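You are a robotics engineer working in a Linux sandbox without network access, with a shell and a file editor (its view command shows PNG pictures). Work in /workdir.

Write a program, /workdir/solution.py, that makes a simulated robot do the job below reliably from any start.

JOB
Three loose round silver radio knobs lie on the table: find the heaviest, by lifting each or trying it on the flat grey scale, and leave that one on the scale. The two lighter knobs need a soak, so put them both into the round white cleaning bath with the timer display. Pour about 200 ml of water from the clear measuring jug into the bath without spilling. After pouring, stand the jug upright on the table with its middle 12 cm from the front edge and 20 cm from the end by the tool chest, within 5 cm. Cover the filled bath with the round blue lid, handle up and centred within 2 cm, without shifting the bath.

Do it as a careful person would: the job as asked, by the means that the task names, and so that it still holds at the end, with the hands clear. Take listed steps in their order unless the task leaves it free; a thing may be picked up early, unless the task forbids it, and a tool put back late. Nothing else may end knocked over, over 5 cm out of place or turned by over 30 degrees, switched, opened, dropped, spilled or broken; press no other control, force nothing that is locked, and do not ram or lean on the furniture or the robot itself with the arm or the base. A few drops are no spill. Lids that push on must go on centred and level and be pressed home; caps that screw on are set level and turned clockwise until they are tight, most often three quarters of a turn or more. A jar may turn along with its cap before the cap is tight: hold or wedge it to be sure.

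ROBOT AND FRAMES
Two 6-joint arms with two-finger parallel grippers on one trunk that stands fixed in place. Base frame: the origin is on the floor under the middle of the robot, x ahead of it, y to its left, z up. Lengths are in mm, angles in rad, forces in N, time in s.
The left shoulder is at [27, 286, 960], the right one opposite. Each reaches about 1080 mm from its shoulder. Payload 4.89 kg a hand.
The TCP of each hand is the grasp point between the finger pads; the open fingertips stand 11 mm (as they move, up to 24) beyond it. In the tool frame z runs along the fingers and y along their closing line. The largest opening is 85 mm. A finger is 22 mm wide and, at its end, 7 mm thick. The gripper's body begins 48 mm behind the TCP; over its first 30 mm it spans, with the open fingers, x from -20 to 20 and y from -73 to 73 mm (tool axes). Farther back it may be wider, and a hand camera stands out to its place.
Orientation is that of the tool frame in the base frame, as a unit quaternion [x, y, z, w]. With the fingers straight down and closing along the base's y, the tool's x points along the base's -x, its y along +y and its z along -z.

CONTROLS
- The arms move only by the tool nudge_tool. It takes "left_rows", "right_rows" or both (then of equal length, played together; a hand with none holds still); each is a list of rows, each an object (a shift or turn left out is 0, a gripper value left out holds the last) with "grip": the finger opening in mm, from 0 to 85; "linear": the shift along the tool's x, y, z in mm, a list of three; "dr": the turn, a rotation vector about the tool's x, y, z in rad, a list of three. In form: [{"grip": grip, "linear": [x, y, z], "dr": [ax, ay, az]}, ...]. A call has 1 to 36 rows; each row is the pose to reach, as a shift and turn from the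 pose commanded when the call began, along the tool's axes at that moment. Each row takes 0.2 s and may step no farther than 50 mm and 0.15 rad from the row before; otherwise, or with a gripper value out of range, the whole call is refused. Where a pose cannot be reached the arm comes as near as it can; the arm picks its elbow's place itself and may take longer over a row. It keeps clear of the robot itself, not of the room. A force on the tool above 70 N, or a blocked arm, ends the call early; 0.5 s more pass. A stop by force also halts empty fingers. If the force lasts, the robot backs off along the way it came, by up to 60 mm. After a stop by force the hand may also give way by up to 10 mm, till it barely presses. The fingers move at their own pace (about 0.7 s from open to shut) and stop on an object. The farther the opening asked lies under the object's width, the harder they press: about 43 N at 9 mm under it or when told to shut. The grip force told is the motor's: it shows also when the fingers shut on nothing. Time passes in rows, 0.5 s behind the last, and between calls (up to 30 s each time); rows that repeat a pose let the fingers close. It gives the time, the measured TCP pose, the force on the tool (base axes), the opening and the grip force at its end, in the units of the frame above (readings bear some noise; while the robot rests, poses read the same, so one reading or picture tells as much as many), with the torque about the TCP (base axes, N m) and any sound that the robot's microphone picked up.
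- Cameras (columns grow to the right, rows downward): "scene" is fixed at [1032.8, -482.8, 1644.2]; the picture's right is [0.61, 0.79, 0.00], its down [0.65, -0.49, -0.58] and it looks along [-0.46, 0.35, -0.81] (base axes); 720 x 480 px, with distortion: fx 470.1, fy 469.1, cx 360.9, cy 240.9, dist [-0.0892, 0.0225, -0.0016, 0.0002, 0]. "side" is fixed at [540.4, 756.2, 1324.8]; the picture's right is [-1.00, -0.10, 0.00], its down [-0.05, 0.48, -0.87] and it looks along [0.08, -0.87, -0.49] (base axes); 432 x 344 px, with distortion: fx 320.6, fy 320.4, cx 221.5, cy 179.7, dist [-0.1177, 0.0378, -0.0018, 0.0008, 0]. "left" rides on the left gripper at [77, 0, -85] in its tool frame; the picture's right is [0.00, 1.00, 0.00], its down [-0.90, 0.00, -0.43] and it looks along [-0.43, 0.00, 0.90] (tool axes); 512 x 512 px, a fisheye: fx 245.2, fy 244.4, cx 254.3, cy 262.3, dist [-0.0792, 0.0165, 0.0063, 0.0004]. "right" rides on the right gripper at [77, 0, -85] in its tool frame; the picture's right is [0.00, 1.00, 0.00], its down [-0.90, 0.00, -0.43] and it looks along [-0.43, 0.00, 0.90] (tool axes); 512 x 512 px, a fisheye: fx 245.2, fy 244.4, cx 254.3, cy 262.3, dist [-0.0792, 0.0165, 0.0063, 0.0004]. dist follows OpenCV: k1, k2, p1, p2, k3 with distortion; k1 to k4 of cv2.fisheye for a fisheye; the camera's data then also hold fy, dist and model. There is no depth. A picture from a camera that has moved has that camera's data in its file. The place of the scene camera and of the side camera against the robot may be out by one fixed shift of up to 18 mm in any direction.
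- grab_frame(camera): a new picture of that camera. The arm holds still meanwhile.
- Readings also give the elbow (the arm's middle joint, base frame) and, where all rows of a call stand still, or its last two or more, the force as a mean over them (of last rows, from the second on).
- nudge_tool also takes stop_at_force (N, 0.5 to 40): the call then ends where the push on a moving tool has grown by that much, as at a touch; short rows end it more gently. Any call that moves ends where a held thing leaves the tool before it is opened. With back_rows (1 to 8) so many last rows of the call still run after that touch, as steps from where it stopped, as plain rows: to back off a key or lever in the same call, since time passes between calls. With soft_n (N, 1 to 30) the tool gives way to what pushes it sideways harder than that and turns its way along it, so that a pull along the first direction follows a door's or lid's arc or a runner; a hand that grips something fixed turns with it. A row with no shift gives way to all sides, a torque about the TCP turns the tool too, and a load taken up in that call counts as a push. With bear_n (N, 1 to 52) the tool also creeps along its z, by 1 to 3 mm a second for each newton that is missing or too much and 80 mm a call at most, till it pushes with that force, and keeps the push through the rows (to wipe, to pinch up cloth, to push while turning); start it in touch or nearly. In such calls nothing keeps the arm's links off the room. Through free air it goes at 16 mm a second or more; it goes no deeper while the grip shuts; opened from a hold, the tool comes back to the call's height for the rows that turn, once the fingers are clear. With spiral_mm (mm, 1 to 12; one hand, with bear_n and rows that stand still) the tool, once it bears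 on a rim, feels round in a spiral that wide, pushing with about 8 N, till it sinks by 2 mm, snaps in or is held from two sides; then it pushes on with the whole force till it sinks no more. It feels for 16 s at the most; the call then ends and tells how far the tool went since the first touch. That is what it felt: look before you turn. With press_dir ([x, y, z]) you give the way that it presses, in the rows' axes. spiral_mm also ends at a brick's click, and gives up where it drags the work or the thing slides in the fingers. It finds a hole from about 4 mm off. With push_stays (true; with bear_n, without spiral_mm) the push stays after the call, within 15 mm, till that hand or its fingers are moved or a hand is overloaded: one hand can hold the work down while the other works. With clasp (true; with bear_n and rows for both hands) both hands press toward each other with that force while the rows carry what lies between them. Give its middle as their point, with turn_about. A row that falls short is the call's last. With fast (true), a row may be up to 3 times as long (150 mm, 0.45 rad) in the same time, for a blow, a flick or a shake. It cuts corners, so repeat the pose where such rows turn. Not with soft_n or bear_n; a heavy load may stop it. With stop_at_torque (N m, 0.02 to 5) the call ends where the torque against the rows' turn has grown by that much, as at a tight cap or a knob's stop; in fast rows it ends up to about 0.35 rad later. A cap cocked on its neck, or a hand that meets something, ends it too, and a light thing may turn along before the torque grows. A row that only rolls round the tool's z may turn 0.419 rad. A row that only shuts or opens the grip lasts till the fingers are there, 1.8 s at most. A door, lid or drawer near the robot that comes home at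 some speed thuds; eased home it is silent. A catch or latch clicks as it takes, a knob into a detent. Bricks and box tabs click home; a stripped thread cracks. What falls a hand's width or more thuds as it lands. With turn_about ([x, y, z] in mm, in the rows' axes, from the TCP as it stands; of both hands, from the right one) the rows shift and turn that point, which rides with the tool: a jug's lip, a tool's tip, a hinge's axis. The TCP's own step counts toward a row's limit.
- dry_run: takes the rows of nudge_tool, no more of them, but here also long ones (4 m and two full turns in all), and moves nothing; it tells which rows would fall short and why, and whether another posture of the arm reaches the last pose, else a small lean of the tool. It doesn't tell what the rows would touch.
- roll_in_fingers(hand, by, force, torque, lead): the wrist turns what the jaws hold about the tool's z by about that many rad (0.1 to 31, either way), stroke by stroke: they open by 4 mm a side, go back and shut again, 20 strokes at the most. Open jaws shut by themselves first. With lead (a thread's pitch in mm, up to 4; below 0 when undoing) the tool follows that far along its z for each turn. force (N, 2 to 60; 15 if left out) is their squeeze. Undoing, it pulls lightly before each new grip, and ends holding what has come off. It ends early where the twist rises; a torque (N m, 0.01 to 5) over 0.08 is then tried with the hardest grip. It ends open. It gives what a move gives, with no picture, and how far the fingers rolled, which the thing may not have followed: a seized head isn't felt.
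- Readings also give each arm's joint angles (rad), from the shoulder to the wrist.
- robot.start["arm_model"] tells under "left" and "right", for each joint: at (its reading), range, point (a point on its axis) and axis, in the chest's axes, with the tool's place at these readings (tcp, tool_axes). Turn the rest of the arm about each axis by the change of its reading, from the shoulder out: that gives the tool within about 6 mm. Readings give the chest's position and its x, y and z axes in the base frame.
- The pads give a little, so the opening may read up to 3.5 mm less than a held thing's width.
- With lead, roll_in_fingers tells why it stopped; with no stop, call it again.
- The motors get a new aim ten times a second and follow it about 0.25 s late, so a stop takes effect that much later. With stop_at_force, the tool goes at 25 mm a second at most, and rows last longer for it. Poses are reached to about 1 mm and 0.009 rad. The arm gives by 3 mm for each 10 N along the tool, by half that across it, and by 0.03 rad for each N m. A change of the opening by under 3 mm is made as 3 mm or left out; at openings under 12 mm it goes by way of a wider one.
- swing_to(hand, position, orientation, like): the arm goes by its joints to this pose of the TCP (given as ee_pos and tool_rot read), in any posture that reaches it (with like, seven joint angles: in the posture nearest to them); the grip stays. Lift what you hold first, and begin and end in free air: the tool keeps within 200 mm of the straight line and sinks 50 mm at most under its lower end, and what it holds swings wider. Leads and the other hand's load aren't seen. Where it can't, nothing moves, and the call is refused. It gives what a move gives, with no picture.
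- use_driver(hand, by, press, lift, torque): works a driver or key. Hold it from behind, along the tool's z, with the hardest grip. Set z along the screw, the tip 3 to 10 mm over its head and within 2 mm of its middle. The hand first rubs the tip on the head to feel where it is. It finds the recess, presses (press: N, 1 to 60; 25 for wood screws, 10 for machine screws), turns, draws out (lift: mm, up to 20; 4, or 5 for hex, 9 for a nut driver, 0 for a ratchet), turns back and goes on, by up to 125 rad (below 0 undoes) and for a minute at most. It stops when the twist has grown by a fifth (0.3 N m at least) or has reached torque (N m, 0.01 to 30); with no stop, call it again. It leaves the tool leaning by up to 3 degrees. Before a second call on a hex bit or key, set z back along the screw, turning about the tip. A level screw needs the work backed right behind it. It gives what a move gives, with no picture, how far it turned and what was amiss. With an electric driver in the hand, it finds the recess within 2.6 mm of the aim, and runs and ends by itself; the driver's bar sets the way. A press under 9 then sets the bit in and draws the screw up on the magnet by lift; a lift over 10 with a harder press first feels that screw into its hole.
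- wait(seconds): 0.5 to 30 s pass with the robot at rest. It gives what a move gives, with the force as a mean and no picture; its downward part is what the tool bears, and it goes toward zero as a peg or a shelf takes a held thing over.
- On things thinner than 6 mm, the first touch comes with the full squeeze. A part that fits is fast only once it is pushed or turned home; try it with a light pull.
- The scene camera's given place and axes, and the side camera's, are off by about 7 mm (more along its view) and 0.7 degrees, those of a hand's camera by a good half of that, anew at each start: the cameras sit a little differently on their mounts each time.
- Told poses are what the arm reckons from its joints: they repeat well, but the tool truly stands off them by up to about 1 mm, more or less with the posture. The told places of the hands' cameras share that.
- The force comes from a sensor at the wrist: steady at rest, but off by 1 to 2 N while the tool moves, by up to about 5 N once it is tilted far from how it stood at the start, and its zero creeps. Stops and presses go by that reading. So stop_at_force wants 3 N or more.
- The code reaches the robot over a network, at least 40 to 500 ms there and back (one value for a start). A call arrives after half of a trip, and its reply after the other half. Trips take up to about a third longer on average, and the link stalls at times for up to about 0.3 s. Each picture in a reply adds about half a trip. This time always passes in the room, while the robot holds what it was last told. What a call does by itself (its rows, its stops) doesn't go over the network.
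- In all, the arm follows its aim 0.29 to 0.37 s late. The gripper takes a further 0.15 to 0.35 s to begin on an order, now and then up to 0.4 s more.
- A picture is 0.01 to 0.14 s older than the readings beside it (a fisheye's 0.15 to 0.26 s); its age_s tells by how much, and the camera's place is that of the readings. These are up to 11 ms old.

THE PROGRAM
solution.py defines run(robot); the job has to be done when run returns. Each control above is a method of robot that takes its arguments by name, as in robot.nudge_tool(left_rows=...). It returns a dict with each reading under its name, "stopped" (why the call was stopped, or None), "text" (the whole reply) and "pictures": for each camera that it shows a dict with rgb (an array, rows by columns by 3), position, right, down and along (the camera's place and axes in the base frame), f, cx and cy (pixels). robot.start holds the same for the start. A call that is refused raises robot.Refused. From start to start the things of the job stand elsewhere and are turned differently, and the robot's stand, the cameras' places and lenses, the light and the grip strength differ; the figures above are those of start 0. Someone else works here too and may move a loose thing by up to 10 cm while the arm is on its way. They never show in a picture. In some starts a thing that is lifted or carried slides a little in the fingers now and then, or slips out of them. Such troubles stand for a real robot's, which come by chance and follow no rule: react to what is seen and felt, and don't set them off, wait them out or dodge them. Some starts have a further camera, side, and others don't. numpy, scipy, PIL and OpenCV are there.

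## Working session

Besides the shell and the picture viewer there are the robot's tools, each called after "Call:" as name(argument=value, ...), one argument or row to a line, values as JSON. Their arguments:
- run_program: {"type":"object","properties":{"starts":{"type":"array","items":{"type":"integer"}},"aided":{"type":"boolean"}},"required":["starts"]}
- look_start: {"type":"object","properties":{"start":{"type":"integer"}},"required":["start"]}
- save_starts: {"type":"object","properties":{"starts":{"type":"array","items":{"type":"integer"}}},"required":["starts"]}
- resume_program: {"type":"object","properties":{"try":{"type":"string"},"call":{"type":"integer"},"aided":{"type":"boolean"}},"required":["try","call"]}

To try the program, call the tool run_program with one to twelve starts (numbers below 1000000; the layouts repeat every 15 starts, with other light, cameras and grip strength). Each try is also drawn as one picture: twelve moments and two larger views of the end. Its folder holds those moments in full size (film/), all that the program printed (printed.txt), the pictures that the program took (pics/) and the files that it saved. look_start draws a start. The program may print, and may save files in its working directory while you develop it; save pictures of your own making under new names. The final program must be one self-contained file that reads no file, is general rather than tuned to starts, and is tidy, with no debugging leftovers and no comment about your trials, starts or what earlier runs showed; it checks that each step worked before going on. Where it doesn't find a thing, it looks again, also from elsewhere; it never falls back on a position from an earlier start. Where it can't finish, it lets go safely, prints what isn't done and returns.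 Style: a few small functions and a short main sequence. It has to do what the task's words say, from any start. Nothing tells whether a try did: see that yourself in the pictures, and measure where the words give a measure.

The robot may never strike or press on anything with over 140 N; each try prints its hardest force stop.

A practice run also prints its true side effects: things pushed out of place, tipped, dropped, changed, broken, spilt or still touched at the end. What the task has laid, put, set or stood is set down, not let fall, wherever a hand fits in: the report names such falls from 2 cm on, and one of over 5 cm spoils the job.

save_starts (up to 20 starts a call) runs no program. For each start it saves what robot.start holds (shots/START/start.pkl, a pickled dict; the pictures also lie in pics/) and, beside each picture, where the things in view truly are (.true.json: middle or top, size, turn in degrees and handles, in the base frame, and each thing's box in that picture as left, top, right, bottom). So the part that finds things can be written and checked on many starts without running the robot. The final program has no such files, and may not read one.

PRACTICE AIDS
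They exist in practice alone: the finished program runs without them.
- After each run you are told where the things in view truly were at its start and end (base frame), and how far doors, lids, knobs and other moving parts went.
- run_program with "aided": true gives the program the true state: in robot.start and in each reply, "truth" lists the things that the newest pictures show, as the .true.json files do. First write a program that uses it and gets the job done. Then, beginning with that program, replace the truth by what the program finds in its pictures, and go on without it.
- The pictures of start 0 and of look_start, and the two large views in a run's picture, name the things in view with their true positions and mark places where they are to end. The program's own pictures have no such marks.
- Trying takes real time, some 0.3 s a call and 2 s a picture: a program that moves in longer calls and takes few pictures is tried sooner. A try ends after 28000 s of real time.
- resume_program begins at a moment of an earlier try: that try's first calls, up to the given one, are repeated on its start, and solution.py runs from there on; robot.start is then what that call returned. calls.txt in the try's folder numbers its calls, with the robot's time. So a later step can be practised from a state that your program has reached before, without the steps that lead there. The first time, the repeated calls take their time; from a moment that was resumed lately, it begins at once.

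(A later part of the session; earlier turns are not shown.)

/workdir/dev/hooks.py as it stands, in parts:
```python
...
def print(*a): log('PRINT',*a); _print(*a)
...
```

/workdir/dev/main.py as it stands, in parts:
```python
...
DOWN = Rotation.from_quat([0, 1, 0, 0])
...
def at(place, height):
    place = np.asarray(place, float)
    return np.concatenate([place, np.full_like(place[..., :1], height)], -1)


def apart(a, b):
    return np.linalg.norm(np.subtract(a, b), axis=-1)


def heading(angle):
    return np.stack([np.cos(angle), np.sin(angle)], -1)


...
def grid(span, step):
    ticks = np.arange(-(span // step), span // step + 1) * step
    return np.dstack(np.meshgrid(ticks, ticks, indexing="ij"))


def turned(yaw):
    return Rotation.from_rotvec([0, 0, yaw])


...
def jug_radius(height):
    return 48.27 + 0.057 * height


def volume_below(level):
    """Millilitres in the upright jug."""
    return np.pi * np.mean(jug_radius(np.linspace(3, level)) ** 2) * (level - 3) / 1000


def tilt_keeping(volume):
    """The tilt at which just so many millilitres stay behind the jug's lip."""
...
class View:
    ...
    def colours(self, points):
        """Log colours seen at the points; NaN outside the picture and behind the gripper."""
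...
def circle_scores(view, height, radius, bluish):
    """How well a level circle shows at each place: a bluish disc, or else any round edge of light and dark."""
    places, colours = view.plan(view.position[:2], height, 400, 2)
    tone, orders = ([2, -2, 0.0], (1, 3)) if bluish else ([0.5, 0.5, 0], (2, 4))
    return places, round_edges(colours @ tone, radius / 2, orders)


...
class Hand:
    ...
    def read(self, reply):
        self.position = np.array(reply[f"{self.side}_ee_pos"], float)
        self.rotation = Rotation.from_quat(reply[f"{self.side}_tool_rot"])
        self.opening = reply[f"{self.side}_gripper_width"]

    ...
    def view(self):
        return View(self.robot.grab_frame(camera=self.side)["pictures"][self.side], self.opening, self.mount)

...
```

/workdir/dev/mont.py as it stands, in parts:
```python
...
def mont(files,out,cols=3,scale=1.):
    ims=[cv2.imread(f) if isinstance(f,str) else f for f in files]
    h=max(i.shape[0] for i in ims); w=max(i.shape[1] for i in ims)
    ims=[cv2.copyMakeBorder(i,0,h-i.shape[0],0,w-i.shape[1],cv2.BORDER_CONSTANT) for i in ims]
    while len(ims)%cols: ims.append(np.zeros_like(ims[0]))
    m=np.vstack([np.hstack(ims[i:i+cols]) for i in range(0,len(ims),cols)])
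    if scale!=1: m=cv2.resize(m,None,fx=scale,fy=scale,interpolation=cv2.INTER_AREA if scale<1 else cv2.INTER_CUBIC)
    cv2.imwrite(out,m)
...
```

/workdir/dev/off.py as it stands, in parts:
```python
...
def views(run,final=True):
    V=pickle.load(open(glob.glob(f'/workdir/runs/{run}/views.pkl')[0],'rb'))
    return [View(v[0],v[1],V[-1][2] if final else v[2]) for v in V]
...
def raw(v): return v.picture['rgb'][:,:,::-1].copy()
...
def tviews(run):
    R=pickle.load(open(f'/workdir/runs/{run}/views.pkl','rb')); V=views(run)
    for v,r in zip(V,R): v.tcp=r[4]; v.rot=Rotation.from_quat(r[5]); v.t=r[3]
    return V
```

Call:
run_program(
  starts=[22,18,15,0,1],
  aided=true,
)

```text
start 22: the program ran to its end; ended at 184 s after 80 calls; force stops 0; side effects: none; picture: runs/014_start22/film.png
truly, at the start (base frame, mm): pulled tuning knob middle [634.0, -11.0, 749.0], turned -112.0 degrees; parts scale pan top [463.0, 220.0, 758.0], turned -90.0 degrees; pulled tone knob middle [657.0, -92.0, 749.0], turned 122.0 degrees; ultrasonic bath middle [829.0, -275.0, 800.0], turned -98.0 degrees; pulled tone knob middle [472.0, -115.0, 749.0], turned 56.0 degrees; water jug middle [415.0, -250.0, 812.0], turned 0.0 degrees; table end top [430.0, -180.0, 740.0], turned -90.0 degrees; bath lid middle [430.0, 20.0, 756.0], turned -90.0 degrees; sponge middle [570.0, -270.0, 756.0]; parts scale tare button middle [359.0, 165.0, 759.0], slid to -0.0 (shut 0.0, open 2.0); parts scale middle [445.0, 220.0, 749.0], turned -90.0 degrees
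truly, at the end (base frame, mm): pulled tuning knob middle [634.0, -11.0, 749.0], turned -112.0 degrees; parts scale pan top [463.0, 220.0, 758.0], turned -90.0 degrees; pulled tone knob middle [657.0, -92.0, 749.0], turned 122.0 degrees; ultrasonic bath middle [829.0, -275.0, 800.0], turned -98.0 degrees; pulled tone knob middle [472.0, -115.0, 749.0], turned 56.0 degrees; water jug middle [418.0, -247.0, 812.0], turned 2.0 degrees; table end top [430.0, -180.0, 740.0], turned -90.0 degrees; bath lid middle [430.0, 20.0, 756.0], turned -90.0 degrees; sponge middle [570.0, -270.0, 756.0]; bath start button middle [732.0, -297.0, 774.0], slid to -0.0 (shut 0.0, open 2.0); tuner circuit board middle [730.0, 25.0, 749.0], turned -82.0 degrees; dial cord pulley middle [597.0, 465.0, 756.0], turned to 0.0 degrees (shut 0.0, open 360.0); three pulley bracket middle [605.0, 462.0, 753.0], turned -90.0 degrees; dial cord pulley middle [606.0, 467.0, 747.0], turned to -0.0 degrees (shut 0.0, open 360.0)
truly, parts that move: parts scale tare button slides from 0 (shut) to 2 (open) mm: -0 at the start, -0 to -0 on the way, -0 at the end; dial cord pulley turns from 0 (shut) to 360 (open) degrees: 0 at the start, 0 to 0 on the way, 0 at the end; dial cord pulley turns from 0 (shut) to 360 (open) degrees: -0 at the start, -0 to -0 on the way, -0 at the end; dial cord pulley turns from 0 (shut) to 360 (open) degrees: 0 at the start, 0 to 0 on the way, 0 at the end; bath start button slides from 0 (shut) to 2 (open) mm: -0 at the start, -0 to -0 on the way, -0 at the end; soldering station heat knob turns from 0 (shut) to 270 (open) degrees: 0 at the start, 0 to 0 on the way, 0 at the end; soldering station power button slides from 0 (shut) to 2 (open) mm: -0 at the start, -0 to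 -0 on the way, -0 at the end

start 18: the program ran to its end; ended at 189 s after 80 calls; force stops 0; side effects: none; picture: runs/014_start18/film.png
truly, at the start (base frame, mm): pulled tuning knob middle [648.0, -7.0, 749.0], turned 59.0 degrees; parts scale pan top [463.0, 170.0, 758.0], turned -90.0 degrees; pulled tone knob middle [612.0, -84.0, 749.0], turned -65.0 degrees; ultrasonic bath middle [791.0, -331.0, 800.0], turned -20.0 degrees; pulled tone knob middle [579.0, -224.0, 749.0], turned 38.0 degrees; water jug middle [364.0, -272.0, 812.0], turned -88.0 degrees; table end top [430.0, -230.0, 740.0], turned -90.0 degrees; bath lid middle [447.0, -18.0, 756.0], turned -82.0 degrees; sorting tray middle [628.0, 165.0, 750.0], turned -90.0 degrees; parts scale middle [445.0, 170.0, 749.0], turned -90.0 degrees; parts scale tare button middle [359.0, 115.0, 759.0], slid to -0.0 (shut 0.0, open 2.0); tuner circuit board middle [730.0, -25.0, 749.0], turned -82.0 degrees; sponge middle [570.0, -320.0, 756.0]
truly, at the end (base frame, mm): pulled tuning knob middle [648.0, -7.0, 749.0], turned 59.0 degrees; parts scale pan top [463.0, 170.0, 758.0], turned -90.0 degrees; pulled tone knob middle [612.0, -84.0, 749.0], turned -65.0 degrees; ultrasonic bath middle [791.0, -331.0, 800.0], turned -20.0 degrees; pulled tone knob middle [579.0, -224.0, 749.0], turned 38.0 degrees; water jug middle [360.0, -270.0, 812.0], turned -89.0 degrees; table end top [430.0, -230.0, 740.0], turned -90.0 degrees; bath lid middle [447.0, -18.0, 756.0], turned -82.0 degrees; sponge middle [570.0, -320.0, 756.0]; tuner circuit board middle [730.0, -25.0, 749.0], turned -82.0 degrees; parts scale tare button middle [359.0, 115.0, 759.0], slid to -0.0 (shut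 0.0, open 2.0); bath start button middle [792.0, -430.0, 774.0], slid to -0.0 (shut 0.0, open 2.0); dial cord pulley middle [597.0, 415.0, 756.0], turned to 0.0 degrees (shut 0.0, open 360.0)
truly, parts that move: parts scale tare button slides from 0 (shut) to 2 (open) mm: -0 at the start, -0 to -0 on the way, -0 at the end; dial cord pulley turns from 0 (shut) to 360 (open) degrees: 0 at the start, 0 to 0 on the way, 0 at the end; bath start button slides from 0 (shut) to 2 (open) mm: -0 at the start, -0 to -0 on the way, -0 at the end; soldering station heat knob turns from 0 (shut) to 270 (open) degrees: 0 at the start, 0 to 0 on the way, 0 at the end

start 15: the program crashed; ended at 86 s after 36 calls; force stops 0; side effects: water jug is still touched; water jug does not stay where it was left; picture: runs/014_start15/film.png
truly, at the start (base frame, mm): pulled tuning knob middle [671.0, 38.0, 749.0], turned -180.0 degrees; parts scale pan top [513.0, 220.0, 758.0], turned -90.0 degrees; pulled tone knob middle [620.0, -46.0, 749.0], turned 174.0 degrees; ultrasonic bath middle [892.0, -140.0, 800.0], turned -180.0 degrees; pulled tone knob middle [603.0, -150.0, 749.0], turned 22.0 degrees; water jug middle [469.0, -279.0, 812.0], turned -87.0 degrees; table end top [480.0, -180.0, 740.0], turned -90.0 degrees; bath lid middle [478.0, 31.0, 756.0], turned -94.0 degrees; sponge middle [620.0, -270.0, 756.0]; parts scale middle [495.0, 220.0, 749.0], turned -90.0 degrees; parts scale tare button middle [409.0, 165.0, 759.0], slid to -0.0 (shut 0.0, open 2.0); sorting tray middle [678.0, 215.0, 750.0], turned -90.0 degrees
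truly, at the end (base frame, mm): pulled tuning knob middle [671.0, 38.0, 749.0], turned -180.0 degrees; parts scale pan top [513.0, 220.0, 758.0], turned -90.0 degrees; pulled tone knob middle [620.0, -46.0, 749.0], turned 174.0 degrees; ultrasonic bath middle [939.0, -131.0, 800.0], turned 179.0 degrees; pulled tone knob middle [603.0, -150.0, 749.0], turned 22.0 degrees; water jug middle [1007.0, -138.0, 949.0], turned 9.0 degrees; table end top [480.0, -180.0, 740.0], turned -90.0 degrees; bath lid middle [478.0, 31.0, 756.0], turned -94.0 degrees; soldering station heat knob middle [1037.0, -28.0, 777.0], turned to 0.0 degrees (shut 0.0, open 270.0); bath start button middle [905.0, -38.0, 774.0], slid to -0.0 (shut 0.0, open 2.0); soldering station middle [1104.0, -10.0, 791.0], turned -90.0 degrees; ultrasonic bath cord middle [1119.0, -247.0, 759.0]; ultrasonic bath plug middle [1288.0, -230.0, 870.0], turned -90.0 degrees; bench brush middle [1110.0, -327.0, 752.0], turned 0.0 degrees; soldering station plug middle [1288.0, -10.0, 870.0], turned -90.0 degrees; soldering iron middle [909.0, 116.0, 780.0], turned -10.0 degrees
truly, parts that move: parts scale tare button slides from 0 (shut) to 2 (open) mm: -0 at the start, -0 to -0 on the way, -0 at the end; bath start button slides from 0 (shut) to 2 (open) mm: -0 at the start, -0 to -0 on the way, -0 at the end; soldering station heat knob turns from 0 (shut) to 270 (open) degrees: 0 at the start, 0 to 0 on the way, 0 at the end; soldering station power button slides from 0 (shut) to 2 (open) mm: -0 at the start, -0 to -0 on the way, -0 at the end
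Traceback (most recent call last):
  File "solution.py", line 957, in run
    try: _run(_Robot(robot))
         ~~~~^^^^^^^^^^^^^^^
  File "solution.py", line 912, in run
    over_bath(ready, speed=45); tr('ready'); wt('ready')
    ~~~~~~~~~^^^^^^^^^^^^^^^^^
  File "solution.py", line 908, in over_bath
    tip(tilt, np.interp(np.degrees(tilt), degrees, beyond), np.interp(np.degrees(tilt), degrees, above), **pace)
    ~~~^^^^^^^^^^^^^^^^^^^^^^^^^^^^^^^^^^^^^^^^^^^^^^^^^^^^^^^^^^^^^^^^^^^^^^^^^^^^^^^^^^^^^^^^^^^^^^^^^^^^^^^^^
  File "solution.py", line 905, in tip
    hand.move(spout + jug.apply(grip - JUG_SPOUT), jug * hold, **pace)
    ~~~~~~~~~^^^^^^^^^^^^^^^^^^^^^^^^^^^^^^^^^^^^^^^^^^^^^^^^^^^^^^^^^
  File "solution.py", line 343, in move
    raise Trouble(f"the hand fell short of {np.round(position)}")
<run_path>.Trouble: the hand fell short of [1003. -161.  989.]

start 0: the program ran to its end; ended at 210 s after 80 calls; force stops 0; side effects: none; picture: runs/014_start0/film.png
truly, at the start (base frame, mm): pulled tuning knob middle [671.0, 38.0, 749.0], turned -180.0 degrees; parts scale pan top [513.0, 220.0, 758.0], turned -90.0 degrees; pulled tone knob middle [620.0, -46.0, 749.0], turned 174.0 degrees; ultrasonic bath middle [892.0, -140.0, 800.0], turned -180.0 degrees; pulled tone knob middle [603.0, -150.0, 749.0], turned 22.0 degrees; water jug middle [469.0, -279.0, 812.0], turned -87.0 degrees; table end top [480.0, -180.0, 740.0], turned -90.0 degrees; bath lid middle [478.0, 31.0, 756.0], turned -94.0 degrees; parts scale middle [495.0, 220.0, 749.0], turned -90.0 degrees; parts scale tare button middle [409.0, 165.0, 759.0], slid to -0.0 (shut 0.0, open 2.0); sorting tray middle [678.0, 215.0, 750.0], turned -90.0 degrees;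 sponge middle [620.0, -270.0, 756.0]
truly, at the end (base frame, mm): pulled tuning knob middle [671.0, 38.0, 749.0], turned -180.0 degrees; parts scale pan top [513.0, 220.0, 758.0], turned -90.0 degrees; pulled tone knob middle [620.0, -46.0, 749.0], turned 174.0 degrees; ultrasonic bath middle [892.0, -140.0, 800.0], turned -180.0 degrees; pulled tone knob middle [603.0, -150.0, 749.0], turned 22.0 degrees; water jug middle [468.0, -278.0, 812.0], turned -88.0 degrees; table end top [480.0, -180.0, 740.0], turned -90.0 degrees; bath lid middle [478.0, 31.0, 756.0], turned -94.0 degrees; sponge middle [620.0, -270.0, 756.0]; bath start button middle [857.0, -48.0, 774.0], slid to -0.0 (shut 0.0, open 2.0); tuner circuit board middle [780.0, 25.0, 749.0], turned -82.0 degrees
truly, parts that move: parts scale tare button slides from 0 (shut) to 2 (open) mm: -0 at the start, -0 to -0 on the way, -0 at the end; bath start button slides from 0 (shut) to 2 (open) mm: -0 at the start, -0 to -0 on the way, -0 at the end; soldering station heat knob turns from 0 (shut) to 270 (open) degrees: 0 at the start, 0 to 0 on the way, 0 at the end; soldering station power button slides from 0 (shut) to 2 (open) mm: -0 at the start, -0 to -0 on the way, -0 at the end

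start 1: the program ran to its end; ended at 187 s after 80 calls; force stops 0; side effects: none; picture: runs/014_start1/film.png
truly, at the start (base frame, mm): pulled tuning knob middle [696.0, 16.0, 749.0], turned 162.0 degrees; parts scale pan top [513.0, 220.0, 758.0], turned -90.0 degrees; pulled tone knob middle [791.0, -67.0, 749.0], turned -44.0 degrees; ultrasonic bath middle [930.0, -186.0, 800.0], turned -90.0 degrees; pulled tone knob middle [604.0, -135.0, 749.0], turned -53.0 degrees; water jug middle [439.0, -225.0, 812.0], turned 14.0 degrees; table end top [480.0, -180.0, 740.0], turned -90.0 degrees; bath lid middle [500.0, 28.0, 756.0], turned 3.0 degrees; parts scale middle [495.0, 220.0, 749.0], turned -90.0 degrees; sorting tray middle [678.0, 215.0, 750.0], turned -90.0 degrees; parts scale tare button middle [409.0, 165.0, 759.0], slid to -0.0 (shut 0.0, open 2.0); sponge middle [620.0, -270.0, 756.0]
truly, at the end (base frame, mm): pulled tuning knob middle [696.0, 16.0, 749.0], turned 162.0 degrees; parts scale pan top [513.0, 220.0, 758.0], turned -90.0 degrees; pulled tone knob middle [791.0, -67.0, 749.0], turned -44.0 degrees; ultrasonic bath middle [930.0, -186.0, 800.0], turned -90.0 degrees; pulled tone knob middle [604.0, -135.0, 749.0], turned -53.0 degrees; water jug middle [439.0, -224.0, 812.0], turned 14.0 degrees; table end top [480.0, -180.0, 740.0], turned -90.0 degrees; bath lid middle [500.0, 28.0, 756.0], turned 3.0 degrees; sponge middle [620.0, -270.0, 756.0]; bath start button middle [837.0, -221.0, 774.0], slid to -0.0 (shut 0.0, open 2.0); tuner circuit board middle [780.0, 25.0, 749.0], turned -82.0 degrees; parts scale tare button middle [409.0, 165.0, 759.0], slid to -0.0 (shut 0.0, open 2.0)
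truly, parts that move: parts scale tare button slides from 0 (shut) to 2 (open) mm: -0 at the start, -0 to -0 on the way, -0 at the end; bath start button slides from 0 (shut) to 2 (open) mm: -0 at the start, -0 to -0 on the way, -0 at the end; soldering station heat knob turns from 0 (shut) to 270 (open) degrees: 0 at the start, 0 to 0 on the way, 0 at the end; soldering station power button slides from 0 (shut) to 2 (open) mm: -0 at the start, -0 to -0 on the way, -0 at the end; dial cord pulley turns from 0 (shut) to 360 (open) degrees: 0 at the start, 0 to 0 on the way, 0 at the end
```

```bash
cd /workdir; for s in 22 18 15 0 1; do echo == $s; grep -v "] lid \|STOP" runs/014_start$s/log.txt | tr -d ' ' | cut -c1-140; done
```

```text
== 22
[25v4]mount[4.61.4-1.1][0.210.180.34]0.53
[29v5]jug[399.9-248.]50.00.94366
[37v5]empty[[0.3,0.5,-0.2],[0.2,0.7,-0.2],[0.1,0.5,-0.4],[0.2,0.2,-0.2]][[-0.05,0.03,0.0],[-0.08,0.01,-0.01],[-0.05,0.0,-0.01],[-0.01,0.01,0
[48v5]atTruew25.6gf0.1c[16172]h[96179]tilt00.4
[48v6]jugatgrip[0.5-0.7]0.62
[50v6]shutw3.5gf22.7c[15072]h[96179]tilt00.3
[53v6]upw3.5gf22.3c[15072]h[95079]tilt20.3
[61v6]up[[0.0,-0.2,-5.2],[-0.1,0.1,-5.3],[-0.1,-0.1,-5.2],[0.0,0.0,-5.4]][[0.18,-0.25,-0.03],[0.13,-0.26,-0.02],[0.15,-0.25,-0.03],[0.13,-0.
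[66v6]nearw3.2gf22.0c[15066]h[95375]tilt10.2
[74v7]near[[-0.5,0.0,-4.6],[-0.6,-0.1,-4.8],[-0.3,-0.3,-4.9],[-0.8,-0.1,-4.9]][[0.16,-0.28,-0.01],[0.17,-0.29,-0.01],[0.18,-0.24,0.0],[0.16,
[81v7]readyw3.2gf21.7c[16165]h[96374]tilt4746.0
[89v7]ready[[0.8,-0.1,-4.3],[1.0,0.0,-4.4],[1.1,-0.1,-4.2],[1.1,0.0,-4.3]][[0.19,0.14,-0.01],[0.19,0.14,-0.02],[0.2,0.16,-0.01],[0.19,0.16,-
[95v7]final140w3.2gf21.8c[16065]h[97274]tilt6564.0
[104v8]pouring[[1.6,0.2,-3.4],[1.4,0.2,-3.3],[1.5,0.4,-3.1],[1.6,0.4,-3.0]][[0.15,0.17,-0.07],[0.15,0.15,-0.05],[0.14,0.16,-0.09],[0.13,0.18
[106v8]readyw3.2gf21.9c[16065]h[96274]tilt4746.2
[114v8]ready[[0.8,0.2,-3.4],[1.0,0.2,-3.3],[1.1,0.2,-3.6],[1.0,-0.1,-3.4]][[0.13,0.05,-0.05],[0.12,0.07,-0.06],[0.12,0.05,-0.04],[0.15,0.07,
[122v8]final200w3.2gf22.3c[16064]h[96273]tilt6867.0
[130v9]pouring[[1.4,0.5,-2.5],[1.5,0.3,-2.6],[1.1,0.3,-2.5],[1.5,0.2,-2.5]][[0.13,0.17,-0.09],[0.15,0.16,-0.08],[0.15,0.14,-0.08],[0.15,0.16
[133v9]readyw3.2gf22.0c[15065]h[96374]tilt4746.1
[141v9]ready[[1.2,-0.2,-3.4],[1.0,0.1,-3.4],[0.8,-0.1,-3.4],[1.0,-0.2,-3.3]][[0.14,0.05,-0.01],[0.11,0.02,-0.05],[0.14,0.0,-0.03],[0.15,0.04
[147v9]backw3.2gf21.6c[15065]h[95274]tilt20.3
[155v9]near[[0.0,-0.2,-2.8],[0.1,0.2,-2.7],[0.0,-0.2,-2.8],[0.0,0.1,-2.7]][[0.15,-0.12,0.0],[0.11,-0.1,0.0],[0.16,-0.13,0.01],[0.11,-0.12,0.
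[168v9]downw3.2gf21.7c[15066]h[95373]tilt00.5
[176v10]jug[402.9-246.]24.70.97164
[176v10]poured202.37931563235557
[184v10]empty[[0.0,0.4,0.3],[-0.3,0.3,0.0],[0.1,0.4,0.2],[-0.1,0.2,0.1]][[-0.05,0.02,-0.01],[-0.03,-0.03,-0.02],[-0.06,0.05,0.0],[-0.04,0.01
[184v10]end
== 18
[25v4]mount[1.16.50.2][0.120.22-0.33]0.57
[29v5]jug[365.9-256.]50.60.99371
[38v5]empty[[-0.6,0.2,-0.9],[-0.9,0.3,-0.9],[-0.7,0.3,-0.8],[-0.8,0.0,-1.0]][[-0.03,-0.07,0.0],[-0.03,-0.12,0.0],[-0.03,-0.09,0.0],[0.0,-0.1
[48v5]atTruew25.6gf0.0c[15072]h[95081]tilt00.2
[48v6]jugatgrip[0.5-0.1]0.64
[50v6]shutw4.0gf23.7c[15072]h[95081]tilt00.2
[53v6]upw4.0gf23.4c[14073]h[95181]tilt10.2
[62v6]up[[-0.3,-0.3,-5.6],[-0.2,-0.2,-5.7],[-0.3,-0.2,-5.7],[-0.4,-0.4,-5.6]][[-0.17,0.1,-0.01],[-0.19,0.11,-0.01],[-0.19,0.1,-0.02],[-0.17,
[67v6]nearw4.0gf23.7c[15173]h[95281]tilt20.3
[76v7]near[[-1.0,0.7,-5.8],[-0.9,0.7,-5.6],[-0.8,0.7,-5.7],[-0.8,0.7,-5.7]][[-0.26,-0.35,0.0],[-0.26,-0.34,0.0],[-0.25,-0.32,0.0],[-0.26,-0.
[82v7]readyw4.0gf24.2c[15172]h[96280]tilt4746.0
[91v7]ready[[-0.1,-0.1,-4.9],[-0.1,-0.1,-4.8],[0.0,-0.2,-4.8],[-0.1,-0.1,-4.9]][[-0.11,-0.06,0.04],[-0.11,-0.06,0.04],[-0.1,-0.06,0.05],[-0.
[97v7]final140w4.0gf23.8c[15172]h[95381]tilt6463.7
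[106v8]pouring[[-0.2,0.0,-3.1],[-0.1,0.0,-3.1],[-0.1,-0.2,-2.7],[0.0,-0.1,-2.9]][[-0.09,0.0,0.02],[-0.08,-0.02,0.02],[-0.07,0.02,0.04],[-0.0
[109v8]readyw4.0gf24.1c[15172]h[95281]tilt4746.1
[117v8]ready[[0.2,0.2,-3.1],[0.3,0.0,-3.0],[0.2,0.2,-2.8],[0.1,0.2,-2.7]][[-0.1,-0.02,-0.01],[-0.09,0.0,0.01],[-0.11,-0.01,0.0],[-0.1,0.0,0.
[125v8]final200w4.0gf23.6c[15172]h[95380]tilt6866.9
[134v9]pouring[[-0.2,0.4,-2.8],[-0.2,0.5,-2.7],[-0.2,0.6,-2.7],[-0.1,0.7,-2.4]][[-0.09,-0.04,-0.03],[-0.09,-0.03,-0.04],[-0.1,-0.04,-0.05],[
[136v9]readyw3.2gf22.7c[14072]h[95-178]tilt4546.2
[145v9]ready[[-0.9,0.3,-2.3],[-0.9,0.2,-2.3],[-0.8,0.2,-2.4],[-0.7,0.2,-2.4]][[-0.1,-0.13,-0.01],[-0.08,-0.13,-0.01],[-0.09,-0.12,-0.02],[-0
[150v9]backw3.2gf23.2c[15071]h[95-278]tilt20.3
[159v9]near[[-0.9,0.6,-3.4],[-1.0,0.7,-3.4],[-0.9,0.8,-3.5],[-1.1,0.7,-3.4]][[-0.17,-0.25,0.0],[-0.19,-0.26,-0.01],[-0.2,-0.25,0.0],[-0.19,-
[173v9]downw3.2gf23.3c[14-172]h[94-378]tilt20.5
[180v10]jug[362.3-254.9]24.40.93161
[180v10]poured209.3881846474033
[189v10]empty[[-1.5,-0.6,-0.2],[-1.4,-0.4,-0.2],[-1.4,-0.3,-0.2],[-1.4,-0.3,-0.2]][[0.06,-0.22,0.0],[0.04,-0.22,0.0],[0.01,-0.21,-0.01],[0.0
[189v10]end
== 15
[24v4]mount[1.2-1.4-2.3][-0.13-0.040.1]0.49
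[29v5]jug[466.9-265.3]47.61.0346
[38v5]empty[[0.4,0.5,-0.3],[0.6,0.3,-0.2],[0.3,0.5,-0.4],[0.5,0.4,-0.3]][[-0.09,0.08,0.01],[-0.05,0.1,0.0],[-0.08,0.06,0.01],[-0.07,0.08,0.0
[50v5]atTruew26.0gf0.1c[15072]h[95180]tilt00.1
[50v6]jugatgrip[1.30.7]0.64
[52v6]shutw3.6gf25.3c[15072]h[95180]tilt00.1
[55v6]upw3.6gf25.5c[13-233]h[93-442]tilt20.3
[64v6]up[[0.7,0.1,-4.8],[0.6,0.2,-5.0],[0.8,0.2,-4.8],[0.6,0.2,-4.8]][[-0.25,0.24,-0.02],[-0.25,0.22,-0.02],[-0.26,0.25,-0.02],[-0.25,0.23,-
[70v6]nearw3.6gf24.9c[14-233]h[94-542]tilt20.5
[79v7]near[[0.3,0.3,-5.2],[0.2,0.0,-4.8],[0.4,0.1,-4.9],[0.3,0.2,-5.0]][[-0.17,-0.16,-0.01],[-0.13,-0.18,-0.02],[-0.14,-0.15,-0.01],[-0.15,-
[86v7]end
== 0
[28v4]mount[1.2-0.30.5][0.020.070.26]0.5
[32v5]jug[469.8-264.2]49.70.97364
[42v5]empty[[1.1,0.1,-0.1],[1.0,0.2,0.1],[0.7,0.1,0.1],[0.8,0.3,-0.3]][[0.01,0.19,0.01],[-0.01,0.18,0.0],[0.0,0.14,0.0],[-0.03,0.15,0.0]]
[54v5]atTruew26.5gf0.2c[15072]h[95180]tilt00.1
[54v6]jugatgrip[0.4-0.5]0.66
[56v6]shutw4.1gf39.6c[15072]h[95180]tilt00.2
[60v6]upw4.1gf39.9c[15071]h[95080]tilt10.2
[69v6]up[[0.5,0.2,-5.4],[0.1,0.5,-5.0],[0.3,0.5,-5.0],[0.5,0.5,-5.0]][[-0.22,0.22,0.0],[-0.28,0.16,0.0],[-0.26,0.2,-0.01],[-0.26,0.22,-0.01]
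[75v6]nearw3.5gf39.7c[15-171]h[95080]tilt20.5
[85v7]near[[0.1,0.2,-4.8],[-0.2,0.1,-5.2],[0.1,0.1,-4.7],[0.1,-0.1,-4.8]][[-0.13,-0.22,0.02],[-0.11,-0.24,0.02],[-0.12,-0.21,0.02],[-0.09,-0
[92v7]readyw3.2gf39.1c[15067]h[95-376]tilt4746.1
[101v7]ready[[-0.2,-2.5,-2.8],[-0.3,-2.5,-2.5],[-0.1,-2.5,-2.9],[-0.2,-2.4,-2.7]][[0.08,0.17,0.26],[0.07,0.18,0.26],[0.08,0.17,0.26],[0.06,0
[108v7]final140w3.2gf38.9c[14-167]h[95-375]tilt6564.2
[118v8]pouring[[1.0,-3.8,-0.5],[1.2,-3.7,-0.5],[1.0,-3.8,-0.5],[0.8,-3.8,-0.8]][[0.05,0.44,0.49],[0.06,0.44,0.48],[0.08,0.43,0.5],[0.08,0.38
[121v8]readyw3.2gf39.2c[15-167]h[94-375]tilt4746.0
[130v8]ready[[0.2,-2.8,-2.1],[0.4,-2.7,-2.3],[0.4,-2.8,-2.0],[0.4,-2.8,-1.7]][[0.17,0.11,0.25],[0.16,0.11,0.25],[0.17,0.14,0.26],[0.16,0.17,
[138v8]final200w3.2gf38.3c[15-167]h[95-375]tilt6867.5
[148v9]pouring[[1.5,-3.5,0.0],[1.7,-3.0,0.2],[1.3,-3.4,0.1],[1.3,-3.2,0.3]][[0.05,0.51,0.5],[0.01,0.53,0.44],[0.04,0.49,0.47],[0.03,0.51,0.4
[151v9]readyw3.2gf38.4c[15-166]h[95-375]tilt4746.1
[161v9]ready[[0.3,-2.3,-1.9],[0.2,-2.2,-1.5],[0.0,-2.7,-1.5],[0.2,-2.0,-1.6]][[0.13,0.09,0.21],[0.12,0.11,0.21],[0.17,0.09,0.25],[0.1,0.1,0.
[167v9]backw3.2gf38.7c[15-167]h[95-376]tilt10.2
[177v9]near[[0.3,0.5,-2.6],[0.6,0.4,-2.6],[0.3,0.5,-2.5],[0.3,0.6,-2.7]][[-0.13,-0.11,0.02],[-0.11,-0.06,0.01],[-0.12,-0.11,0.02],[-0.13,-0.
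[191v9]downw3.2gf38.0c[14063]h[94-370]tilt00.2
[200v10]jug[470.1-264.3]23.00.95151
[200v10]poured212.48054799515666
[210v10]empty[[-0.1,-0.1,0.4],[-0.3,-0.3,0.4],[-0.1,0.0,0.5],[-0.1,0.1,0.7]][[0.0,-0.01,0.0],[0.03,-0.03,0.0],[-0.01,-0.01,-0.01],[-0.02,-0.
[210v10]end
== 1
[24v4]mount[-1.1-1.48.3][-0.060.35-0.2]0.44
[28v5]jug[426.9-228.5]59.40.98444
[37v5]empty[[-0.3,0.9,-0.9],[-0.7,1.0,-1.0],[-0.4,0.7,-1.2],[-0.3,0.8,-1.0]][[-0.13,-0.03,-0.01],[-0.14,-0.08,-0.01],[-0.1,-0.05,-0.01],[-0.
[48v5]atTruew25.9gf0.0c[14072]h[95081]tilt00.2
[48v6]jugatgrip[-0.3-0.2]0.64
[50v6]shutw3.6gf26.3c[14072]h[95181]tilt00.2
[53v6]upw3.6gf25.6c[16172]h[96081]tilt10.1
[62v6]up[[0.1,0.1,-7.1],[0.3,-0.2,-7.5],[0.3,0.2,-7.0],[0.1,0.1,-6.9]][[0.2,-0.18,0.0],[0.23,-0.14,0.0],[0.18,-0.16,-0.01],[0.19,-0.18,0.0]]
[67v6]nearw3.6gf26.0c[15072]h[96081]tilt10.4
[76v7]near[[0.0,-0.4,-6.9],[-0.2,-0.2,-6.6],[0.2,-0.1,-6.7],[0.1,-0.2,-6.9]][[0.25,-0.22,0.0],[0.22,-0.24,0.0],[0.21,-0.18,0.0],[0.22,-0.2,0
[82v7]readyw3.6gf25.6c[14072]h[95080]tilt4645.6
[91v7]ready[[-0.5,0.3,-5.3],[-0.7,0.2,-5.6],[-0.4,0.3,-5.4],[-0.2,0.3,-5.1]][[0.12,0.06,-0.1],[0.14,0.01,-0.1],[0.13,0.06,-0.1],[0.13,0.11,-
[97v7]final140w3.6gf25.0c[16072]h[96081]tilt6160.3
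[106v8]pouring[[-0.5,0.1,-3.4],[-0.4,0.0,-3.0],[-0.6,-0.4,-3.1],[-0.4,-0.2,-3.0]][[0.1,0.2,-0.13],[0.09,0.24,-0.1],[0.13,0.19,-0.06],[0.11,0
[108v8]readyw3.6gf25.0c[16072]h[95081]tilt4746.4
[116v8]ready[[-0.3,0.4,-4.0],[-0.5,0.1,-3.8],[-0.2,0.7,-4.1],[-0.2,0.3,-4.0]][[0.08,0.05,-0.12],[0.11,0.05,-0.09],[0.06,0.05,-0.14],[0.1,0.0
[122v8]final200w3.6gf25.5c[15072]h[95180]tilt6463.2
[131v9]pouring[[-0.6,0.0,-3.2],[-0.7,0.0,-3.2],[-0.7,0.2,-3.1],[-0.8,-0.1,-2.9]][[0.08,0.14,-0.1],[0.07,0.13,-0.11],[0.07,0.14,-0.13],[0.08,
[134v9]readyw3.6gf25.2c[16072]h[96181]tilt4746.0
[142v9]ready[[-0.6,0.8,-3.7],[-0.1,0.9,-3.6],[-0.6,0.9,-3.8],[-0.6,1.2,-3.4]][[0.03,0.0,-0.15],[0.01,0.05,-0.16],[0.02,-0.03,-0.15],[-0.02,0
[148v9]backw3.6gf25.4c[15073]h[95180]tilt20.4
[157v9]near[[0.5,0.3,-4.9],[0.8,0.0,-4.8],[0.8,0.4,-4.8],[1.0,0.5,-4.5]][[0.1,-0.05,0.0],[0.13,0.0,-0.01],[0.07,-0.02,0.0],[0.07,0.02,-0.01]
[170v9]downw3.6gf25.6c[15072]h[95081]tilt10.4
[178v10]jug[427.-227.4]32.10.99222
[178v10]poured222.00255920411055
[187v10]empty[[-0.6,0.2,-1.1],[-0.4,-0.1,-1.2],[-0.2,-0.3,-1.1],[-0.4,-0.1,-1.3]][[-0.04,-0.08,-0.02],[0.01,-0.05,-0.01],[0.03,-0.02,-0.02],
[187v10]end
```

```bash
cd /workdir; tail -12 runs/014_start15/calls.txt | cut -c1-200; cd dev; cat > t.py <<'E'
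from off import *
ims=[]
for s in (15,0,22):
    V=views(f'014_start{s}'); ims+= [raw(V[6]),raw(V[7])]
mont(ims[0::2]+ims[1::2],'m.png',3,1)
E
python3 t.py
```

```text
25 57.2 s wait
26 59.5 s wait
27 61.7 s wait
28 64.0 s wait
29 69.5 s nudge_tool
30 69.8 s grab_frame
31 72.2 s wait
32 74.4 s wait
33 76.7 s wait
34 78.9 s wait
35 83.2 s nudge_tool
36 85.7 s nudge_tool
```

View /workdir/runs/014_start15/film.png

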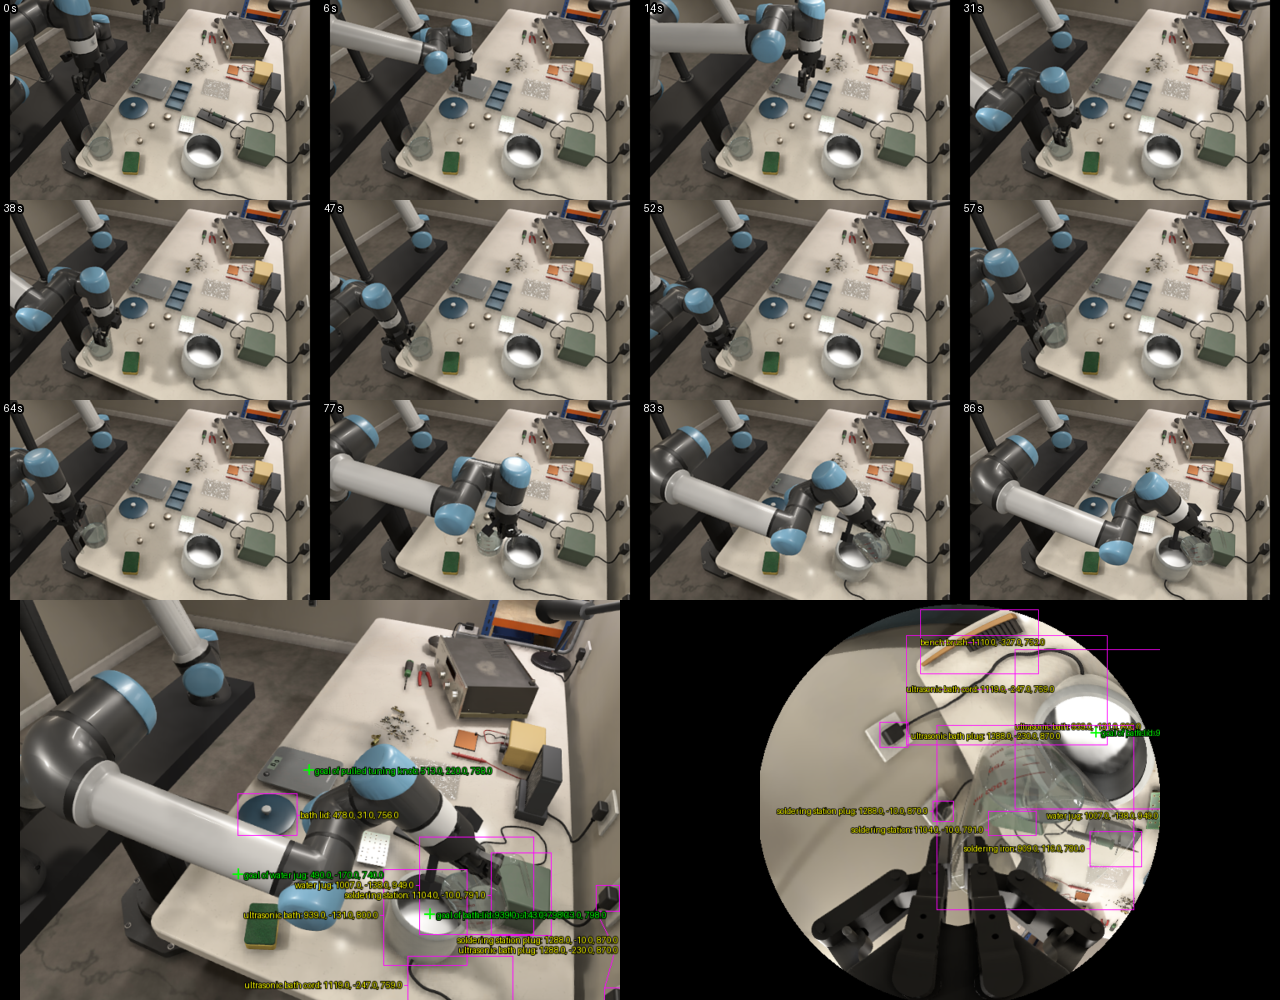

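View /workdir/dev/m.png

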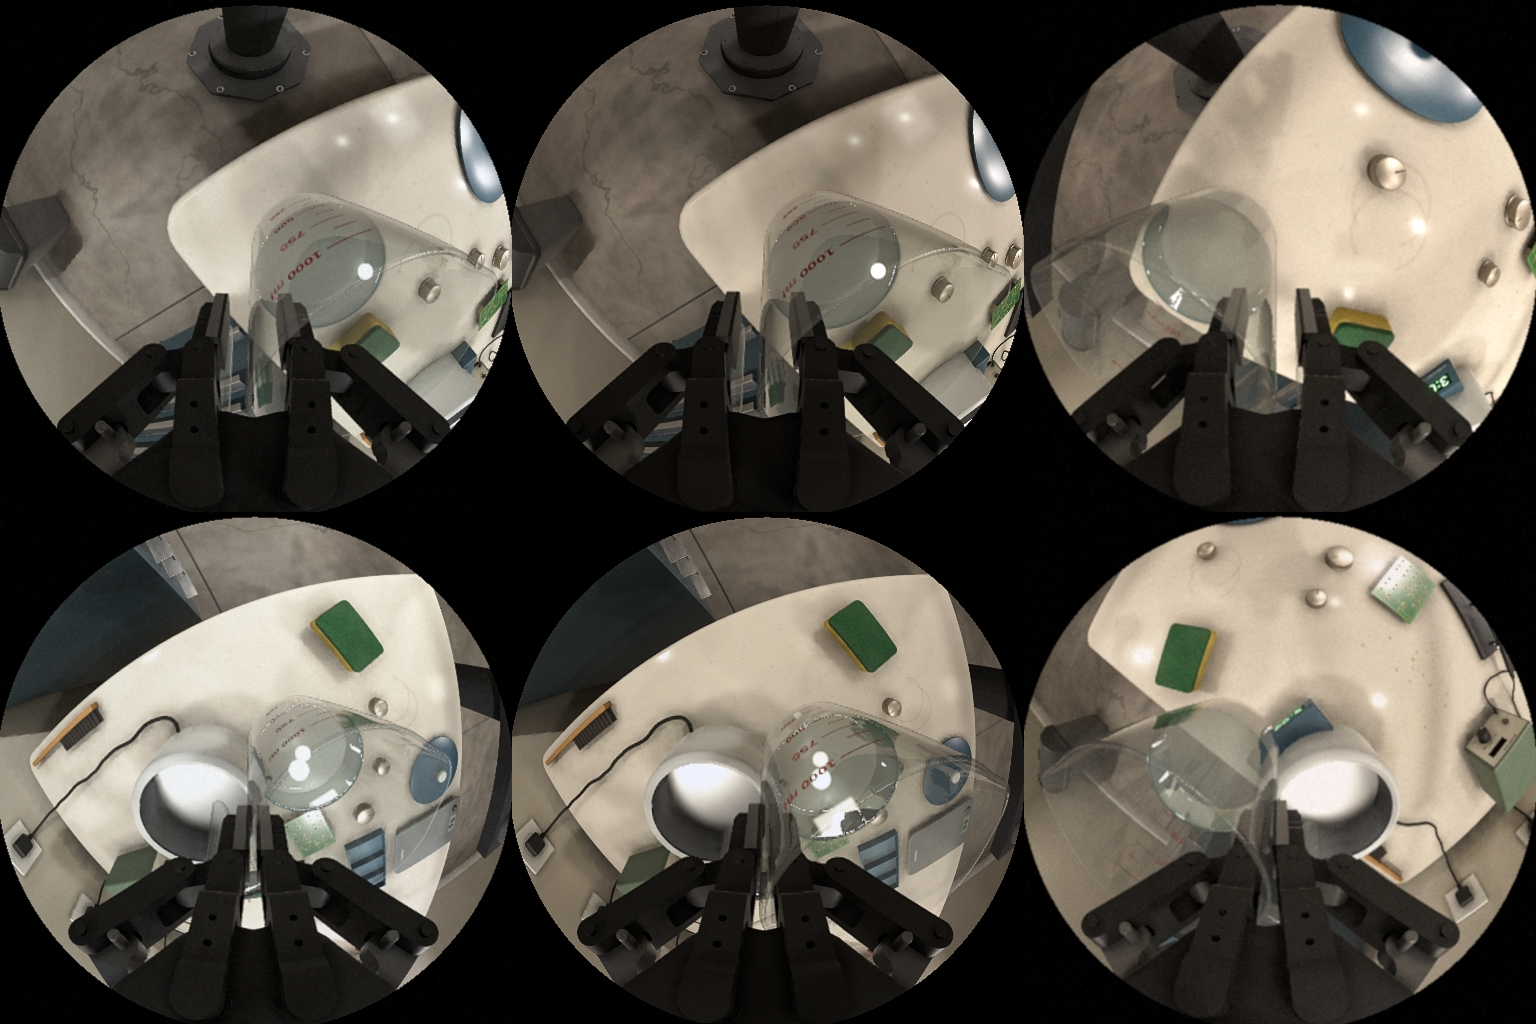

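```bash
cd /workdir/dev; cat > t2.py <<'E'
from off import *
import time
exec(open('g.py').read())
def slide(view,position,jug,grip,level):
    middle=position+jug.apply([0,0,level]-grip)
    def score(s):
        places,scores=circle_scores(view,middle[2]-s,jug_radius(level),True)
        return scores[apart(places,middle[:2])<8].max()
    return np.array([score(s) for s in range(-4,56,4)])
rem={22:24.7,18:24.4,0:23.0,1:32.1}; lev={22:50,18:50.6,15:47.6,0:49.7,1:59.4}
for s in (22,18,15,0,1):
    V=tviews(f'014_start{s}'); phi,zg=.62,107
    side=-1 if s in (22,1) else 1
    grip=at(55*heading(-side*phi),zg)
    hold=turned(-side*phi)*Rotation.from_rotvec([0,0.057,0])*turned(side*np.pi/2)*DOWN
    for v in V[6:8]:
        t=time.time(); print(s,slide(v,v.tcp,v.rot*hold.inv(),grip,lev[s]),round(time.time()-t,2))
    if s in rem:
        for v in V[8:10]:
            J=v.rot*hold.inv(); b,sc,s2=gauge(v,v.tcp,J,grip); tilt=np.degrees(np.arccos(J.as_matrix()[2,2]))
            print('   ',b[0],np.degrees(b[1]).round(1),round(sc,2),round(s2,2),'tool',tilt.round(1),'cmd',np.degrees(tilt_keeping(volume_below(lev[s])-200)).round(1),'implied',np.degrees(tilt_keeping(volume_below(rem[s]))).round(1))
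E
sed -n '/^def gauge/,/return b/p' t.py > g.py; python3 t2.py
```

```text
22 [0.22 0.23 0.22 0.21 0.16 0.08 0.06 0.06 0.06 0.05 0.05 0.04 0.05 0.04 0.05] 1.16
22 [0.11 0.18 0.23 0.25 0.23 0.19 0.17 0.09 0.08 0.08 0.08 0.07 0.06 0.05 0.04] 1.15Traceback (most recent call last):
  File "/workdir/dev/t2.py", line 20, in <module>
    J=v.rot*hold.inv(); b,sc,s2=gauge(v,v.tcp,J,grip); tilt=np.degrees(np.arccos(J.as_matrix()[2,2]))
                                ^^^^^
NameError: name 'gauge' is not defined. Did you mean: 'range'?
```

```bash
cd /workdir/dev; cat > g.py <<'E'
def gauge(view,position,jug,grip):
    heights, offsets = np.arange(10, 126, 2), np.arange(-36, 36, 0.25)
    way = at(heading(np.copysign(2.42, grip[1])), 0)
    points = (jug_radius(heights)[:, None, None] + offsets[:, None]) * way + heights[:, None, None] * [0, 0, 1]
    grey = view.colours(position + (points - grip) @ jug.as_matrix().T).mean(-1)
    edges = np.tanh(abs(np.nan_to_num(np.gradient(cv2.GaussianBlur(grey, (7, 3), 1.5), axis=1))) / 0.008)
    outermost = edges - 0.7 * np.roll(cv2.blur(edges, (9, 1)), -12, axis=1)
    lines = grid(12, 0.25).reshape(-1, 2) / [3, 80]+[3,0]
    outline = lines[:, :1] + lines[:, 1:] * (grip[2] - heights)
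    scores = outermost[np.arange(len(heights)), np.searchsorted(offsets, outline)].mean(1)
    b=lines[scores.argmax()]
    return b,scores.max(),scores[abs(lines[:,1]-b[1])>.03].max()
def slide(view,position,jug,grip,level):
    middle=position+jug.apply([0,0,level]-grip)
    ways=heading(np.radians(np.arange(0,360,6))); centres=middle[:2]+grid(8,1).reshape(-1,1,2)
    def score(s):
        inside,outside=(view.colours(at(centres+(jug_radius(level)+d)*ways,middle[2]-s))[...,0] for d in (-1.5,1.5))
        return np.nan_to_num(np.tanh((outside-inside)/0.1)).mean(1).max()
    return np.array([score(s) for s in range(-4,56,4)])
E
sed -i '/^def slide/,/return np.array/d' t2.py; python3 t2.py
```

```text
22 [0.59 0.58 0.55 0.4  0.36 0.3  0.27 0.27 0.25 0.27 0.3  0.35 0.36 0.36 0.34] 0.05
22 [0.34 0.38 0.43 0.4  0.29 0.26 0.22 0.28 0.29 0.31 0.33 0.31 0.35 0.39 0.37] 0.05
    3.1666666666666665 0.2 0.68 0.61 tool 64.0 cmd 67.5 implied 67.6
    3.9166666666666665 -0.2 0.72 0.57 tool 67.0 cmd 67.5 implied 67.6
18 [0.65 0.65 0.58 0.45 0.36 0.3  0.31 0.35 0.33 0.29 0.28 0.3  0.31 0.33 0.32] 0.05
18 [0.43 0.48 0.37 0.21 0.27 0.38 0.35 0.29 0.31 0.28 0.2  0.2  0.19 0.22 0.24] 0.05
    1.1666666666666667 -0.5 0.63 0.55 tool 63.7 cmd 67.2 implied 67.8
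    1.0 -0.4 0.64 0.53 tool 66.9 cmd 67.2 implied 67.8
15 [0.59 0.63 0.56 0.39 0.32 0.29 0.28 0.32 0.29 0.3  0.34 0.37 0.36 0.34 0.33] 0.05
15 [0.25 0.28 0.26 0.2  0.2  0.24 0.3  0.34 0.35 0.42 0.44 0.54 0.49 0.49 0.46] 0.05
0 [0.61 0.62 0.56 0.42 0.33 0.34 0.3  0.32 0.33 0.28 0.34 0.38 0.38 0.38 0.34] 0.05
0 [0.42 0.5  0.52 0.43 0.43 0.38 0.27 0.25 0.25 0.26 0.27 0.27 0.25 0.3  0.32] 0.05
    2.25 -0.7 0.6 0.54 tool 64.2 cmd 67.7 implied 68.4
    1.5833333333333333 -0.4 0.69 0.59 tool 67.5 cmd 67.7 implied 68.4
1 [0.57 0.6  0.49 0.37 0.32 0.31 0.31 0.31 0.25 0.24 0.23 0.26 0.23 0.26 0.26] 0.05
1 [0.31 0.43 0.34 0.27 0.25 0.27 0.31 0.32 0.3  0.28 0.28 0.32 0.38 0.36 0.31] 0.05
    2.4166666666666665 -0.2 0.76 0.65 tool 60.3 cmd 63.3 implied 64.4
    1.9166666666666667 -0.4 0.76 0.71 tool 63.2 cmd 63.3 implied 64.4
```

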